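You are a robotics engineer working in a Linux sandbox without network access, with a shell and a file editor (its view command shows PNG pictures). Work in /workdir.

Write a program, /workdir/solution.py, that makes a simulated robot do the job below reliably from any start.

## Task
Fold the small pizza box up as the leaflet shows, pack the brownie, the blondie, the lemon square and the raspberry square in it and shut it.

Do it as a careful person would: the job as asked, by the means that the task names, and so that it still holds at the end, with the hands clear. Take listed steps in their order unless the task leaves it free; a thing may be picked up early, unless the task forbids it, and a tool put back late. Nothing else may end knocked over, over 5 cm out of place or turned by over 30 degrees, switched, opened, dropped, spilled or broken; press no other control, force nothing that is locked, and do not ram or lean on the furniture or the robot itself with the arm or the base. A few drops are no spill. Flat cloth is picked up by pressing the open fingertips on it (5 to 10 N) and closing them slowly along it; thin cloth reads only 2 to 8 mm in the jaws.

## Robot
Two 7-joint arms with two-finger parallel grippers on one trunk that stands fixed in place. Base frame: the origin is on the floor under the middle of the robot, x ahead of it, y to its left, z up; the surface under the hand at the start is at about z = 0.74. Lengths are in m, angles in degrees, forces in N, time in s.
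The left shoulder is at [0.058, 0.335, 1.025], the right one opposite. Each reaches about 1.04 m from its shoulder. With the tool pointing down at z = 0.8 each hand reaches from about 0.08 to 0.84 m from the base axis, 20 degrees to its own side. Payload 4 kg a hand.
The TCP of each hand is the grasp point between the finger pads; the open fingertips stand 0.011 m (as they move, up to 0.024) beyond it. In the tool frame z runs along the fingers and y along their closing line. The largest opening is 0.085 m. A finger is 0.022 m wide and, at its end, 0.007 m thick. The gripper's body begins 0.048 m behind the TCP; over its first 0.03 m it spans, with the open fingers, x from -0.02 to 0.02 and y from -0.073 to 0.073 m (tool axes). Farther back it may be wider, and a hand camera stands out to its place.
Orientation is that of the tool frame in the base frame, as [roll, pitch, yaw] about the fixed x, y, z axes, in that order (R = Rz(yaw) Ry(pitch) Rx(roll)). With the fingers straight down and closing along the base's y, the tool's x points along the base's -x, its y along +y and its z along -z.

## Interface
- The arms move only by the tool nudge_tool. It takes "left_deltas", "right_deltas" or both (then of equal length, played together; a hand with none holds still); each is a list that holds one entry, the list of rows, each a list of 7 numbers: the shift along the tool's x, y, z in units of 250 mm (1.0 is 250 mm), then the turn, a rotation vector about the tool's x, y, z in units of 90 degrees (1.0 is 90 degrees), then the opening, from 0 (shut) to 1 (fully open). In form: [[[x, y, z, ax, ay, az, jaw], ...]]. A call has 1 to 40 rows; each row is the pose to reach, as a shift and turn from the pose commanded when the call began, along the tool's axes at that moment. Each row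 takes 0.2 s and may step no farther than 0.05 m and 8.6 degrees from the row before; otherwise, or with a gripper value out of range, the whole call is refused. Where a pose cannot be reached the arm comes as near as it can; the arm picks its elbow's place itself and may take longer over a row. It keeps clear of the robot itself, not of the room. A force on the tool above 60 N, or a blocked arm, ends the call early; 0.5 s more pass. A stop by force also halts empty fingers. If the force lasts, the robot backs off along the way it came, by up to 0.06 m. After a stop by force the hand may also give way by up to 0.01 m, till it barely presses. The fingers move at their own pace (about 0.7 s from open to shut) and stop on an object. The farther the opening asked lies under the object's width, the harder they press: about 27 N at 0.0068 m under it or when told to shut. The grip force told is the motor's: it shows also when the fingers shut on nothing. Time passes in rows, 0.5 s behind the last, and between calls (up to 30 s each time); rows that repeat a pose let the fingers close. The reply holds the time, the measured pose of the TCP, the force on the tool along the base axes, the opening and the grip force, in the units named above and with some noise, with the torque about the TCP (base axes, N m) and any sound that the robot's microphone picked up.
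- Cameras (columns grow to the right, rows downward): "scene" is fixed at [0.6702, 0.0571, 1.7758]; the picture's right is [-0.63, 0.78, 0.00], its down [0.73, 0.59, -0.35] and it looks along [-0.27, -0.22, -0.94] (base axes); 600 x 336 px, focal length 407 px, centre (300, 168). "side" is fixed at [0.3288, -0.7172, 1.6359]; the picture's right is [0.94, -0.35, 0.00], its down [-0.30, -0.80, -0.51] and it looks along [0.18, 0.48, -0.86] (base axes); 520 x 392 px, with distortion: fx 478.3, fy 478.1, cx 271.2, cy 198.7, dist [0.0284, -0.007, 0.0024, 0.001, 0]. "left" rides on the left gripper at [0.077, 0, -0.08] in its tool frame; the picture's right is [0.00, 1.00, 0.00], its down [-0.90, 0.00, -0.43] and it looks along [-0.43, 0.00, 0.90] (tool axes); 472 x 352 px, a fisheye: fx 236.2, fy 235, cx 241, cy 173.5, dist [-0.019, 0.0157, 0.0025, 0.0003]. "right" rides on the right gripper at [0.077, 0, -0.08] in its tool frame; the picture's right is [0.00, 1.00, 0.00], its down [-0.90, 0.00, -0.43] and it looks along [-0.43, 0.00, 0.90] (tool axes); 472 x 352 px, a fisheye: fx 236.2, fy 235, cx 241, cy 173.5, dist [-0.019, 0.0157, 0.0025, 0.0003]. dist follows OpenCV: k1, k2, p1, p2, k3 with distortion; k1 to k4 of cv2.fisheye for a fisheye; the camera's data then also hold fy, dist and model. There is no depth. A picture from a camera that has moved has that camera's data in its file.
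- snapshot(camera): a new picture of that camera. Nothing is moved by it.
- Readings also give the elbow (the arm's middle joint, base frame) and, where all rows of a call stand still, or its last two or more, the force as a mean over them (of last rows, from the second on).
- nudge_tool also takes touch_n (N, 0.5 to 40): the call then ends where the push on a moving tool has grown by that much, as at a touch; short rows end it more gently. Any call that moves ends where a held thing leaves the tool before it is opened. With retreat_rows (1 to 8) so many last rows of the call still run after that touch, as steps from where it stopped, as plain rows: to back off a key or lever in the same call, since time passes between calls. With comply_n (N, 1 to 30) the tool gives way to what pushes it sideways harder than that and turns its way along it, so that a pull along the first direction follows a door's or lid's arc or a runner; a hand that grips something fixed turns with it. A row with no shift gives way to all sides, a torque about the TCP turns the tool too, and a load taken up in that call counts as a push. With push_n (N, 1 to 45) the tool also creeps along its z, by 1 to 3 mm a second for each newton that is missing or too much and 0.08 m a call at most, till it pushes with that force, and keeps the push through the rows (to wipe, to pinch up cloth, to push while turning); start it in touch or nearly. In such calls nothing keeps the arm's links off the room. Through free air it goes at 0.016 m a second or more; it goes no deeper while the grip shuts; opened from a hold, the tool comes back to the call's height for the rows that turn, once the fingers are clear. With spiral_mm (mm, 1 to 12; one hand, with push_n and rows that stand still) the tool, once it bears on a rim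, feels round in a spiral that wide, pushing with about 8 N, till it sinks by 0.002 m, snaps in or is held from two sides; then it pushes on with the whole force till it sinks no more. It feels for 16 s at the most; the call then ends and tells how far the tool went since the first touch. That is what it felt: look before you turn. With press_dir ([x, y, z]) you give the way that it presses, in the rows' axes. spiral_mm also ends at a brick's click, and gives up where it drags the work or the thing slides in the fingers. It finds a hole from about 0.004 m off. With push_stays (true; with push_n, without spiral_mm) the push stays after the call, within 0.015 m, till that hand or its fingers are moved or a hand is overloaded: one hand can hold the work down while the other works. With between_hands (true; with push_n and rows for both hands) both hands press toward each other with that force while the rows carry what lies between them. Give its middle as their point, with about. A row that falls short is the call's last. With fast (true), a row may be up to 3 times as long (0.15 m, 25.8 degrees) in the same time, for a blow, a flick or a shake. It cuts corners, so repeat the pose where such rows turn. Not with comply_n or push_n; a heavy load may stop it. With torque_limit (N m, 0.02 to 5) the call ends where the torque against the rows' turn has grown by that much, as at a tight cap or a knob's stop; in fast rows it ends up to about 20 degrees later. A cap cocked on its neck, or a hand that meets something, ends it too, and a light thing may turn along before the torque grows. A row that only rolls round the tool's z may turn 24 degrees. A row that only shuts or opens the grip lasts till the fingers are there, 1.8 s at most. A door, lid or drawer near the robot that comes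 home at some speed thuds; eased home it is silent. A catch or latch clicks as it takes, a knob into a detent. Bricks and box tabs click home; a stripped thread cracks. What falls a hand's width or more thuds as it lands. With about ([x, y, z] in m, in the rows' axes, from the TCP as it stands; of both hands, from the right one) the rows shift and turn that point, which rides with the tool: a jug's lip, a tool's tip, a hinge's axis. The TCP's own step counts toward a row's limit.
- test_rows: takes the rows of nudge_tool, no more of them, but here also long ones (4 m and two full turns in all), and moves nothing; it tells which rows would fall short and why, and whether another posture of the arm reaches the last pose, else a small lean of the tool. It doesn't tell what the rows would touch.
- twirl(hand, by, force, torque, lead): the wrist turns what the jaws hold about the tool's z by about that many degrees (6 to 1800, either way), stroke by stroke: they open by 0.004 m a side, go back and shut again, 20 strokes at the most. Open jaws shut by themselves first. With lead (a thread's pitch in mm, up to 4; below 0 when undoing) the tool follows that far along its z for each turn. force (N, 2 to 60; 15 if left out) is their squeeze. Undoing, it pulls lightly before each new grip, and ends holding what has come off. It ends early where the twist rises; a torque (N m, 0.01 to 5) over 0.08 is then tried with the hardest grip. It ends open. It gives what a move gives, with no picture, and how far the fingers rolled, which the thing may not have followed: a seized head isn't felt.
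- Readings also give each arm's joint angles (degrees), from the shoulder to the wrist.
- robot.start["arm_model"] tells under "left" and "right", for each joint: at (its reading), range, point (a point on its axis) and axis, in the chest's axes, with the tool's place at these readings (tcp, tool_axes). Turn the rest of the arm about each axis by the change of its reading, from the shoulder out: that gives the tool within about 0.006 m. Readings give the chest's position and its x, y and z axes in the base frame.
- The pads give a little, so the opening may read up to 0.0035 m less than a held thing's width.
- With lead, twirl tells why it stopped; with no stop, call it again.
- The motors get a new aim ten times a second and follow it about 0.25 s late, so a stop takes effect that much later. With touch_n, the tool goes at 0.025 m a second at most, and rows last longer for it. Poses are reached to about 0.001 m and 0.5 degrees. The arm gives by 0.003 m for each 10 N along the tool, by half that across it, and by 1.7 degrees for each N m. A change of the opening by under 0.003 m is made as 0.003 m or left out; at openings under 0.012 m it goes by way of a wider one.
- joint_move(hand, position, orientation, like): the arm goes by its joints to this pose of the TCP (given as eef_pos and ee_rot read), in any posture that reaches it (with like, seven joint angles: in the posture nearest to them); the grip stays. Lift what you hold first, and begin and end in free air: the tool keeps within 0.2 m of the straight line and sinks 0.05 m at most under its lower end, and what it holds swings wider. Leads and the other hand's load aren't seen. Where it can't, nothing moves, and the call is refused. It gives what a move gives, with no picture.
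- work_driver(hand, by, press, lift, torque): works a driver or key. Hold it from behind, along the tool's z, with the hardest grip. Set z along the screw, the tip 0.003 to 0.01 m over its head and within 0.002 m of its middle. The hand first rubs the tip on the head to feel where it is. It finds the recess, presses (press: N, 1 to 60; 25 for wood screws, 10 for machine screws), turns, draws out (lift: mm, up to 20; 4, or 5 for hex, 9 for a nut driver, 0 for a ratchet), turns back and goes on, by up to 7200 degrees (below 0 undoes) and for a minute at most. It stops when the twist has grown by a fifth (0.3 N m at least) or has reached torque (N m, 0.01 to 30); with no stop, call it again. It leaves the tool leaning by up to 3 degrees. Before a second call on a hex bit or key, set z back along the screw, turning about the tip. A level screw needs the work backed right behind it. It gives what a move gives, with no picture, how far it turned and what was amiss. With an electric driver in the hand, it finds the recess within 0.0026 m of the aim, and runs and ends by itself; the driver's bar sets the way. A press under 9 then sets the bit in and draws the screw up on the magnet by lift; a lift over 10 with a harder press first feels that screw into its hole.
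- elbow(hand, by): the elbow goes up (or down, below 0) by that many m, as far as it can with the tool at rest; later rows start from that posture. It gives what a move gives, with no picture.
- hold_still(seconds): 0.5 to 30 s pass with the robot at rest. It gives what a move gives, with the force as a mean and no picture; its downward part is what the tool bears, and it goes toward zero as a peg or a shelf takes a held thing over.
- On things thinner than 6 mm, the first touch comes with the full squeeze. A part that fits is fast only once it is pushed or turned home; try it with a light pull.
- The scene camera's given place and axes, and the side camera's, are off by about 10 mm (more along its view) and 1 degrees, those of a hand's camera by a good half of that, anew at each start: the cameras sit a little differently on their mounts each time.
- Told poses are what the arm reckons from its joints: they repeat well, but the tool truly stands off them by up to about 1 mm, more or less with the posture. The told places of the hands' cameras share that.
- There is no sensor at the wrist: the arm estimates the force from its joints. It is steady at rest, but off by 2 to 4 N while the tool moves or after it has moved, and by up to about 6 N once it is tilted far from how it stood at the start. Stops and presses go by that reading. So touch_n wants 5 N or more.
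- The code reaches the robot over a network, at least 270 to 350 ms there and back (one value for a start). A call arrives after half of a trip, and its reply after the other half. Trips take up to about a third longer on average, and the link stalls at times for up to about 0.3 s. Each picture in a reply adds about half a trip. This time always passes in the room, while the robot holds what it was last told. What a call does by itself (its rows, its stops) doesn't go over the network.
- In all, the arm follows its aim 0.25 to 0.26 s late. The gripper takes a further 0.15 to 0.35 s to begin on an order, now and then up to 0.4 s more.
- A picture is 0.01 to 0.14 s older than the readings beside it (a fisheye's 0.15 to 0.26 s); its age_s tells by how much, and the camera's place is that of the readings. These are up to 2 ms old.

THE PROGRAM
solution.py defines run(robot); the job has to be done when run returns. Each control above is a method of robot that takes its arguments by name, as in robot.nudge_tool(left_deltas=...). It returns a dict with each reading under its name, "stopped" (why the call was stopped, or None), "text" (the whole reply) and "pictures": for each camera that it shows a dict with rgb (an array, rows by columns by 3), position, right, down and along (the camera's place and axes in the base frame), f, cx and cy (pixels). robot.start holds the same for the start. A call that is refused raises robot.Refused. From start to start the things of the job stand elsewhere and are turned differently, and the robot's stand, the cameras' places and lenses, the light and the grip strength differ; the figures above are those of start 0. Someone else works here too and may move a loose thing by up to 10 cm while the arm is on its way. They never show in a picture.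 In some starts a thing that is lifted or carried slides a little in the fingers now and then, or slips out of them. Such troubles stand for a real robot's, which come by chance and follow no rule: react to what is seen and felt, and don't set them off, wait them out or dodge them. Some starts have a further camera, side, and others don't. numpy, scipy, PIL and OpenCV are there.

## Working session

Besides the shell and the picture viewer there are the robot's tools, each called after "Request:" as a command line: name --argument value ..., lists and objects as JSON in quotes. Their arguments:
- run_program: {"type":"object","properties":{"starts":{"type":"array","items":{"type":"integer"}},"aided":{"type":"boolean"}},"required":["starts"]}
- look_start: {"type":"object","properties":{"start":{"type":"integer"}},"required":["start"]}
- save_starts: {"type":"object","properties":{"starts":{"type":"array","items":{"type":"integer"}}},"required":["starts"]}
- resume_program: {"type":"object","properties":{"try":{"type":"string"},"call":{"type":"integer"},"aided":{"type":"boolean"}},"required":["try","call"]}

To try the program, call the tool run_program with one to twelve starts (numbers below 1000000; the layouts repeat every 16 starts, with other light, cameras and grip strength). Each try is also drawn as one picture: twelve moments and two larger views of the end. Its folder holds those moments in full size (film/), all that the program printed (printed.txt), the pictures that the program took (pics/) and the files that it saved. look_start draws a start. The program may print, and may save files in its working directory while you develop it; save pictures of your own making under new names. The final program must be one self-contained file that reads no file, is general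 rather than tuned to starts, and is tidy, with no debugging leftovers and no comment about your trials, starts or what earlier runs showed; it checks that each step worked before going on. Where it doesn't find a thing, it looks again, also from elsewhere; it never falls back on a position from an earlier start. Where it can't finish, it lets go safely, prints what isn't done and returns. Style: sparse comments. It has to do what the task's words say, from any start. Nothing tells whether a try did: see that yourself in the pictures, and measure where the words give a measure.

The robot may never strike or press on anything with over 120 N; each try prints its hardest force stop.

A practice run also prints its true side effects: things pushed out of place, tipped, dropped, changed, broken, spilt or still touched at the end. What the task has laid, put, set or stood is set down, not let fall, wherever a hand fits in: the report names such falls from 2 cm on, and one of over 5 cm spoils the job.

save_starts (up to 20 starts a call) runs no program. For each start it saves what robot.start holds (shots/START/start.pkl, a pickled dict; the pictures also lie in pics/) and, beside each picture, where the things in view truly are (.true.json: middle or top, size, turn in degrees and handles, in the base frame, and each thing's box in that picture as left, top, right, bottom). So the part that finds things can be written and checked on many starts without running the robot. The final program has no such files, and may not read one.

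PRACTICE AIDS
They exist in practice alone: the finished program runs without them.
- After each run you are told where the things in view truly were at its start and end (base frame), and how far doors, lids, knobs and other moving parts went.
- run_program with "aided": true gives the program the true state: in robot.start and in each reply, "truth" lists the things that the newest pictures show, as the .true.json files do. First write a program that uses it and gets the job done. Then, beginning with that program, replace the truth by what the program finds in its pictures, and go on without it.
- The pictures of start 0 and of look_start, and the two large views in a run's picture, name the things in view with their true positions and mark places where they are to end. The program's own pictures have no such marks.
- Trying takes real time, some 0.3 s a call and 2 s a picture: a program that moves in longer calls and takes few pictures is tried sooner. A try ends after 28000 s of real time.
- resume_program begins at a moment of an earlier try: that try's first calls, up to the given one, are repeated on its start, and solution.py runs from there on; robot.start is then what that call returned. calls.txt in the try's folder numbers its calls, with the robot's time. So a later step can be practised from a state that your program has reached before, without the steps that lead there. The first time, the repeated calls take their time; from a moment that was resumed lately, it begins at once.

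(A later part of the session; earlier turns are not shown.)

```bash
cd /workdir; wc -l src/*; cat src/c_hands*
```

```text
  126 src/a_model.py
  206 src/b_view.py
  188 src/c_hands.py
  216 src/d_work.py
  471 src/e_job.py
 1207 total
Pose = namedtuple('Pose', 'position turn opening')


def fingertip(opening):
    """How far the fingers' ends stand beyond the TCP."""
    return np.sqrt(0.0575 ** 2 - (opening / 2 - 0.0057) ** 2) - 0.033


def pointing(heading, lean=(0, 0)):
    """Tool pointing down with its camera toward `heading`, the wrist leaning toward x and y by `lean`."""
    return rot((-lean[1], lean[0], 0), 1) @ rot(Z, heading) @ np.diag([1.0, -1.0, -1.0])


def tip_at(point, turn, opening=0.0, offset=(0, 0)):
    """Pose that brings a point in the plane of the fingers' ends (tool x, y) to `point`."""
    return Pose(np.asarray(point, float) - turn @ (*offset, fingertip(opening)), turn, opening)


def shifted(pose, shift):
    return pose._replace(position=pose.position + shift)


class Arm:
    def __init__(self, start, hand):
        model = start['arm_model'][hand]
        self.at, self.points, self.axes = (np.array(model[k], float) for k in ('at', 'point', 'axis'))
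        self.axes /= np.linalg.norm(self.axes, axis=1)[:, None]
        self.chest, self.tcp = np.array(start['chest position']), np.array(model['tcp'])
        self.turn = Rotation.from_matrix(np.array(model['tool_axes']).T).as_matrix()

    def forward(self, joints):
        """TCP, tool axes and the Jacobian (shift rows, then turn rows)."""
        turn, shift, points, axes = np.eye(3), self.chest, [], []
        for axis, point, angle in zip(self.axes, self.points, joints - self.at):
            points.append(turn @ point + shift)
            axes.append(turn @ axis)
            bend = rot(axis, angle)
            turn, shift = turn @ bend, shift + turn @ (point - bend @ point)
        tcp = turn @ self.tcp + shift
        return tcp, turn @ self.turn, np.vstack([np.cross(axes, tcp - points).T, np.transpose(axes)])

    def elbow_up(self, position, turn):
        """Joint angles for a pose, with the elbow up and the third joint near -25 degrees."""
        joints = np.array([0.0, 20, -25, 90, 0, 70, 0])
        for i in range(60):
            tcp, axes, jacobian = self.forward(joints)
            error = np.r_[position - tcp, 0.3 * Rotation.from_matrix(turn @ axes.T).as_rotvec()]
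            jacobian[3:] *= 0.3
            inverse = jacobian.T @ np.linalg.inv(jacobian @ jacobian.T + 1e-4 * np.eye(6))
            step = inverse @ error
            if i < 40:
                step += (np.eye(7) - inverse @ jacobian)[:, 2] * np.radians(-25 - joints[2]) * 0.3
            joints += np.degrees(step / max(1, np.abs(step).max() / 0.3))
        return joints


class Hands:
    """Plays paths of base-frame poses. `aim` is what a hand is to hold, `told` what the robot holds for it."""

    def __init__(self, robot):
        self.robot, self.reply = robot, robot.start
        self.arms = {hand: Arm(robot.start, hand) for hand in HANDS}
        self.aim = {hand: Pose(*self.measured(hand), 0.085) for hand in HANDS}
        self.told = dict(self.aim)
        self.clicks = 0

    def call(self, name, **arguments):
        try:
            reply = getattr(self.robot, name)(**arguments)
        except self.robot.Refused as reason:
            raise Setback(reason) from reason
        if 'left_eef_pos' in reply:
            self.reply = reply
        self.clicks += sum(line.count('click') for line in reply['text'].splitlines() if 'heard' in line)
        return reply

    def wait(self, seconds):
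        self.call('hold_still', seconds=seconds)

    def measured(self, hand):
        turn = Rotation.from_euler('xyz', self.reply[hand + '_ee_rot'], degrees=True).as_matrix()
        return np.array(self.reply[hand + '_eef_pos']), turn

    def settle(self, hand):
        """Takes the measured pose as the commanded one; only for a hand that bears no load."""
        self.aim[hand] = self.told[hand] = Pose(*self.measured(hand), self.aim[hand].opening)

    def give(self, hand):
        """Metres that the tool yields per newton, as a matrix."""
        _, axes, jacobian = self.arms[hand].forward(np.array(self.reply[hand + '_joint angles']))
        return 1.5e-4 * (np.eye(3) + np.outer(axes[:, 2], axes[:, 2])) + 1e-3 * jacobian[:3] @ jacobian[:3].T

    def load(self, hand):
        """Force on the tool, from how far it has yielded."""
        return np.linalg.solve(self.give(hand), self.measured(hand)[0] - self.aim[hand].position)

    def rows(self, paths, step, turn):
        """Cuts paths of equal length into rows that the robot accepts."""
        rows = {hand: [] for hand in paths}
        for goals in zip(*paths.values()):
            legs = []
            for hand, goal in zip(paths, goals):
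                last = (rows[hand] or [self.told[hand]])[-1]
                spin = Rotation.from_matrix(last.turn.T @ goal.turn).as_rotvec(degrees=True)
                legs.append((last, goal.position - last.position, spin, goal.opening))
            count = 1 + int(max(max(np.linalg.norm(shift) / step, np.linalg.norm(spin) / turn)
                                for _, shift, spin, _ in legs) - 1e-6)
            for hand, (last, shift, spin, opening) in zip(paths, legs):
                rows[hand] += [Pose(last.position + shift * k, last.turn @ rot(spin, k), opening)
                               for k in np.arange(1, count + 1) / count]
        return rows

    def deltas(self, hand, rows):
        position, turn, _ = self.told[hand]
        return [[np.r_[turn.T @ (row.position - position) / 0.25,
                       Rotation.from_matrix(turn.T @ row.turn).as_rotvec(degrees=True) / 90,
                       np.clip(row.opening / 0.085, 0, 1)].tolist() for row in rows]]

    def move(self, left=None, right=None, step=0.04, turn=8, rest=0, **options):
        """Goes through the poses of both hands in step. Returns False if a touch ended the move."""
        paths = {hand: [path] if isinstance(path, Pose) else list(path) for hand, path in zip(HANDS, (left, right)) if path}
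        length = max(map(len, paths.values())) + rest
        for _ in range(15):
            for hand in HANDS:
                if hand in paths or self.told[hand] is not self.aim[hand]:
                    path = paths.get(hand, [self.aim[hand]])
                    paths[hand] = path + path[-1:] * (length - len(path))
            rows = self.rows(paths, step, turn)
            count = min(next((i for i, row in enumerate(path) if np.trace(self.told[hand].turn.T @ row.turn) < -0.9),
                             len(path)) for hand, path in rows.items())
            count = min(count, 40)
            reply = self.call('nudge_tool', **options,
                              **{hand + '_deltas': self.deltas(hand, path[:count]) for hand, path in rows.items()})
            stop = re.search(r'stopped in row (\d+)', reply['text'])
            count = min(count, int(stop[1])) if stop else count
            for hand, path in rows.items():
                self.aim[hand] = self.told[hand] = path[count - 1]
                paths[hand], length = path[count:], len(path) - count
            for hand in HANDS:
                if reply['stopped'] or hand + ' hand out of reach' in reply['text']:
                    self.told[hand] = Pose(*self.measured(hand), self.aim[hand].opening)
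            if reply['stopped'] and 'left the tool' not in reply['text']:
                for hand in HANDS:
                    self.settle(hand)
                if 'touch_n' in options:
                    return False
                raise Setback('the arm was stopped')
            if not length:
                return True
        for hand in HANDS:
            self.settle(hand)
        raise Setback('the arm does not get on')

    def go(self, hand, path, **options):
        return self.move(**{hand: path}, **options)

    def route(self, hand, goal, height):
        """Up to `height` over the table, across, and down; the wrist turns the way its last joint allows."""
        start = self.aim[hand]
        first, last = (pose._replace(position=np.r_[pose.position[:2], max(pose.position[2], TABLE + height + 0.024)])
                       for pose in (start, goal))
        middle = -50 if hand == 'left' else 20
        a, b = (middle + wrap(np.degrees(np.arctan2(pose.turn[1, 0], pose.turn[0, 0])) - middle)
                for pose in (start, goal))
        halfway = Pose((first.position + last.position) / 2, pointing((a + b) / 2), goal.opening)
        if abs(a - b) < 150:
            halfway = halfway._replace(turn=Rotation.from_matrix([start.turn, goal.turn]).mean().as_matrix())
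        return [first, halfway, last, goal]

    def travel(self, left=None, right=None, height=0.11):
        goals = {hand: goal for hand, goal in zip(HANDS, (left, right)) if goal}
        self.move(**{hand: self.route(hand, goal, height) for hand, goal in goals.items()}, rest=1)
        for hand in goals:
            self.settle(hand)

    def ready(self):
        """Brings both arms, high over the table, into a posture from which all the work can be reached."""
        homes = {hand: Pose(np.array([0.40, 0.28 * s, TABLE + 0.36]), self.aim[hand].turn, 0.085)
                 for hand, s in zip(HANDS, (1, -1))}
        self.travel(**homes, height=0.33)
        for hand, heading in zip(HANDS, (90, -90)):
            position = homes[hand].position
            like = self.arms[hand].elbow_up(position, pointing(heading))
            self.call('joint_move', hand=hand, position=position.tolist(), orientation=[180, 0, heading],
                      like=like.tolist())
            self.settle(hand)
```

```bash
cd /workdir; cat src/d_work*
```

```text
PLACE = {'x': 0.01, 'y': 0.01, 'yaw': 3}
HOLD, DRAG = 32, 12  # newtons
MOST_GIVE = 0.034  # an arm that stays much farther behind its aim counts as blocked


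def above(x, y, height, heading, opening=0.085):
    return Pose(np.array([x, y, TABLE + height]), pointing(heading), opening)


class Bench:
    """Knows where the box lies and how far it is folded, and keeps it in a place that both hands reach."""

    def __init__(self, robot):
        self.hands = Hands(robot)
        self.mounts = {hand: np.zeros(6) for hand in HANDS}
        self.state, self.fixed = {}, set()
        self.table = self.clearance = self.goal = None
        self.holder = self.held = self.contact = None

    def point(self, point):
        return rot(Z, self.state['yaw']) @ point + (self.state['x'], self.state['y'], TABLE)

    def inside(self, point):
        """A point of the base frame in the box frame."""
        return (point - self.point((0, 0, 0))) @ rot(Z, self.state['yaw'])

    def pose(self, point, heading, lean=(0, 0), opening=0.0, offset=(0, 0)):
        """A fingertip pose given in the box frame."""
        return tip_at(self.point(point), rot(Z, self.state['yaw']) @ pointing(heading, lean), opening, offset)

    def resting(self, point, heading, lean=(0, 0)):
        """The shut fingers with their lowest corner at the height of `point`."""
        pose = self.pose(point, heading, lean)
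        return shifted(pose, Z * (np.abs(pose.turn[2, :2]) @ (0.011, 0.007)))

    def tilted(self, pose, point, axis, degrees):
        """`pose` turned about an axis through a point, both in the box frame."""
        turn, pivot = rot(rot(Z, self.state['yaw']) @ axis, degrees), self.point(point)
        return Pose(pivot + turn @ (pose.position - pivot), turn @ pose.turn, pose.opening)

    def pressed(self, hand, pose, force):
        """What to command for the hand to bear `force` (box frame) when it is stopped at `pose`."""
        give = self.hands.give(hand) @ rot(Z, self.state['yaw']) @ force
        return shifted(pose, -give / max(1, np.linalg.norm(give) / MOST_GIVE))

    def view(self, hand):
        return View(self.hands.call('snapshot', camera=hand)['pictures'][hand], hand, self.mounts[hand])

    def refit(self, views, spans=(14, 9, 5, 3, 3)):
        folded = {name: 10 if name in EARS.values() else 4 for name in PANELS
                  if self.state.get(name) and name not in self.fixed}
        state, share = fit(views, self.state, {**PLACE, **folded}, spans)
        if share < 0.6:
            raise Setback('the box is not where it was')
        self.state = state

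    def look(self, *hands):
        self.refit([self.view(hand) for hand in hands or HANDS])

    def measure(self, name, views, angles):
        """Finds a crease's angle from the silhouette; the one on record wins among equals."""
        on_record = self.state.get(name, 0)

        def score(angle):
            return sum(view.agreement({**self.state, name: angle}) for view in views) - abs(angle - on_record)

        self.state[name] = max(angles, key=score) or 0.1
        with suppress(Setback):
            self.refit(views)
        return self.state[name]

    def survey(self):
        """Finds the blank, calibrates both hand cameras on it and maps the free table."""
        hands = self.hands
        hands.ready()
        views = [self.view(hand) for hand in HANDS]
        hands.travel(right=above(0.42, -0.2, 0.36, -90))
        views.append(self.view('right'))
        self.state = search(views, {}, range(-180, 180, 4))
        x, y, _ = self.point((0, -0.08, 0))
        x, y = np.clip(x, 0.36, 0.56), np.clip(y, -0.35, 0)
        tour = [('right', above(x - 0.06, y, 0.18, 0)), ('right', above(0.42, y - 0.1, 0.36, 90)),
                ('left', above(0.42, y + 0.1, 0.36, 90)), ('left', above(x - 0.06, y + 0.05, 0.18, 0)),
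                ('left', above(x, y + 0.12, 0.2, -90))]
        for hand, pose in tour:
            hands.travel(**{'right': above(0.4, y - 0.3, 0.3, -90), hand: pose})
            views.append(self.view(hand))
        for mount in self.mounts.values():
            mount[:] = 0
        self.state, share = fit(views, self.state, PLACE, (20, 14, 10, 6, 4, 3, 3), HANDS)
        if share < 0.85:
            raise Setback('the flat box was not found')
        self.map_table(views)

    def map_table(self, views):
        small = np.ones((3, 3), np.uint8)
        bare = cv2.morphologyEx((seen_as(views, 'table') > 0.5).astype(np.uint8), cv2.MORPH_OPEN, small)
        _, labels, sizes, _ = cv2.connectedComponentsWithStats(bare)
        bare = (labels == 1 + sizes[1:, cv2.CC_STAT_AREA].argmax()).astype(np.uint8)
        self.table = cv2.fillConvexPoly(np.zeros_like(bare), cv2.convexHull(cv2.findNonZero(bare)), 1)
        free = cv2.morphologyEx(bare | cv2.dilate(footprint(self.state), small), cv2.MORPH_CLOSE, small) & self.table
        taken = cv2.erode(self.table, small, iterations=3) & (1 - free)
        self.clearance = cv2.distanceTransform(1 - taken, cv2.DIST_L2, 5) * CELL

        # The room that the flat blank and the fingers around it need.
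        x, y = np.meshgrid(np.arange(-40, 41) * CELL, np.arange(-80, 81) * CELL, indexing='ij')
        room = (x > -0.158) & (x < 0.175) & (y > -0.385) & (y < 0.16) | (abs(x) < 0.095) & (y > 0) & (y < 0.24)
        blocked = cv2.filter2D(1.0 - free, -1, room.astype(float))
        reach = np.linalg.norm(GRID - self.hands.arms['left'].points[1, :2], axis=2)
        cost = 0.002 * blocked + np.abs(GRID[..., 0] - 0.45) + 1.5 * np.abs(reach - 0.635)
        self.goal = np.r_[GRID.reshape(-1, 2)[cost.argmin()], 0]

    def park(self, *hands):
        self.holder = None if self.holder in hands else self.holder
        places = {'left': above(0.4, self.goal[1] + 0.33, 0.22, 45, 0.0),
                  'right': above(0.4, self.goal[1] - 0.33, 0.22, -45, 0.0)}
        self.hands.travel(**{hand: places[hand] for hand in hands})

    def withdraw(self):
        """Lets go and takes both hands straight up."""
        self.holder = None
        widths = {hand: self.hands.reply[hand + '_grip_width'] for hand in HANDS}
        loose = {hand: Pose(*self.hands.measured(hand), min(width + 0.012, 0.085) * (width > 0.003))
                 for hand, width in widths.items()}
        self.hands.move(**loose, rest=3)
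        self.hands.travel(**{hand: pose._replace(position=np.r_[pose.position[:2], max(pose.position[2], TABLE + 0.24)])
                             for hand, pose in loose.items()})

    def regroup(self, step):
        """Clears the hands and finds the box anew from above, with the panel that was being folded."""
        self.withdraw()
        self.park(*HANDS)
        views = []
        for y, heading in ((0.05, -90), (-0.2, -90)):
            self.hands.travel(right=above(min(self.goal[0], 0.45), self.goal[1] + y, 0.34, heading))
            views.append(self.view('right'))
        self.park('right')
        self.state = search(views, self.state, self.state['yaw'] + np.arange(-60, 61, 4))
        self.state = fit(views, self.state, PLACE, (16, 12, 8, 5, 3))[0]
        if step in (*SIDES.values(), *WINGS.values(), 'flap'):
            self.measure(step, views, range(0, 106, 3))
        self.refit(views)

    def drag_path(self, spots):
        """Places (x, y, yaw) that lead the box to its goal by the detour that keeps it clearest of things."""
        start = np.array([self.state[k] for k in PLACE])
        goal = np.r_[self.goal[:2], start[2] - np.clip(wrap(start[2]), -50, 50)]
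        rim = outlines({**self.state, 'x': 0, 'y': 0, 'yaw': 0})[0][0, ::3]
        on_table = cv2.distanceTransform(self.table, cv2.DIST_L2, 5) * CELL

        def nearness(field, points, path, margin):
            turned = (points[:, 0] + 1j * points[:, 1]) * np.exp(1j * np.radians(path[:, 2:]))
            column, row = cells(np.dstack([turned.real, turned.imag]) + path[:, None, :2]).T
            return np.maximum(margin - map_coordinates(field, [row, column], order=1), 0).max(axis=0).mean()

        def cost(path):
            length = np.linalg.norm(np.diff(path * (1, 1, 0.003), axis=0), axis=1).sum()
            return nearness(self.clearance, rim, path, 0.025) + nearness(on_table, spots, path, 0.05) + 0.02 * length

        detours = [(start + goal) / 2 + (dx, dy, (goal[2] - start[2]) * ahead)
                   for dx, dy, ahead in product(*[np.linspace(-0.08, 0.08, 9)] * 2, (-0.5, 0, 0.5))]
        return min((np.vstack([np.linspace(start, via, 8), np.linspace(via, goal, 8)[1:]]) for via in detours),
                   key=cost)

    def astray(self, slack):
        off = np.array([self.state[k] for k in PLACE]) - self.goal
        return np.hypot(*off[:2]) > 0.012 * slack or abs(wrap(off[2])) > 3.5 * slack

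    def slide(self):
        """Draws the box to its goal under a fingertip of each hand."""
        hands = self.hands
        for _ in range(4):
            if not self.astray(1):
                return
            self.park(*HANDS)
            spots = np.array(sorted([(0, 0.03, CARD), (0, -0.229, CARD)], key=lambda spot: -self.point(spot)[1]))
            square = 90 * round(self.state['yaw'] / 90)
            grips = dict(zip(HANDS, zip(spots, (70 - square, -70 - square))))
            hands.travel(**{hand: self.pose(spot + Z * 0.04, heading) for hand, (spot, heading) in grips.items()})
            self.look()
            paths = {hand: [self.pose(spot + Z * z, heading) for z in (0.01, 0)] for hand, (spot, heading) in grips.items()}
            for place in self.drag_path(spots):
                self.state.update(zip(PLACE, place))
                for hand, (spot, heading) in grips.items():
                    paths[hand].append(self.pressed(hand, self.pose(spot, heading), Z * DRAG))
            for hand, (spot, heading) in grips.items():
                path = paths[hand]
                way = path[-1].position - path[-8].position
                length = np.linalg.norm(way) + 1e-4
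                lag = way / length * min(0.8 * length + 0.005, 0.025)
                path += [shifted(path[-1], lag)] + [shifted(self.pose(spot + Z * z, heading), lag) for z in (0.01, 0.09)]
            hands.move(**paths, step=0.012, rest=1)
            self.refit([self.view(hand) for hand in HANDS], (30, 20, 12, 8, 5, 3))
        if self.astray(2):
            raise Setback('the box could not be slid into place')

    def hold(self, hand, spot, heading, lean):
        """Pins the card to the table with shut fingers, unless they do so already."""
        if (self.holder, self.held) == (hand, (spot, heading, lean)):
            return
        if self.astray(2.5):
            self.slide()
        self.park(*HANDS)
        self.hands.travel(**{hand: self.resting((*spot, 0.03), heading, lean)})
        self.look()
        self.holder, self.held = hand, (spot, heading, lean)
        self.contact = self.resting((*spot, CARD), heading, lean)
        self.hands.go(hand, [shifted(self.contact, Z * 0.008), self.contact, self.bracing(0 * Z)], step=0.006)
        if self.hands.load(hand)[2] < HOLD / 2:
            raise Setback('the hand does not hold the box')

    def bracing(self, push):
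        """The holding hand's pose that takes half of the other hand's sideways `push` off the table's friction."""
        return self.pressed(self.holder, self.contact, Z * HOLD + push * (0.5, 0.5, 0))
```

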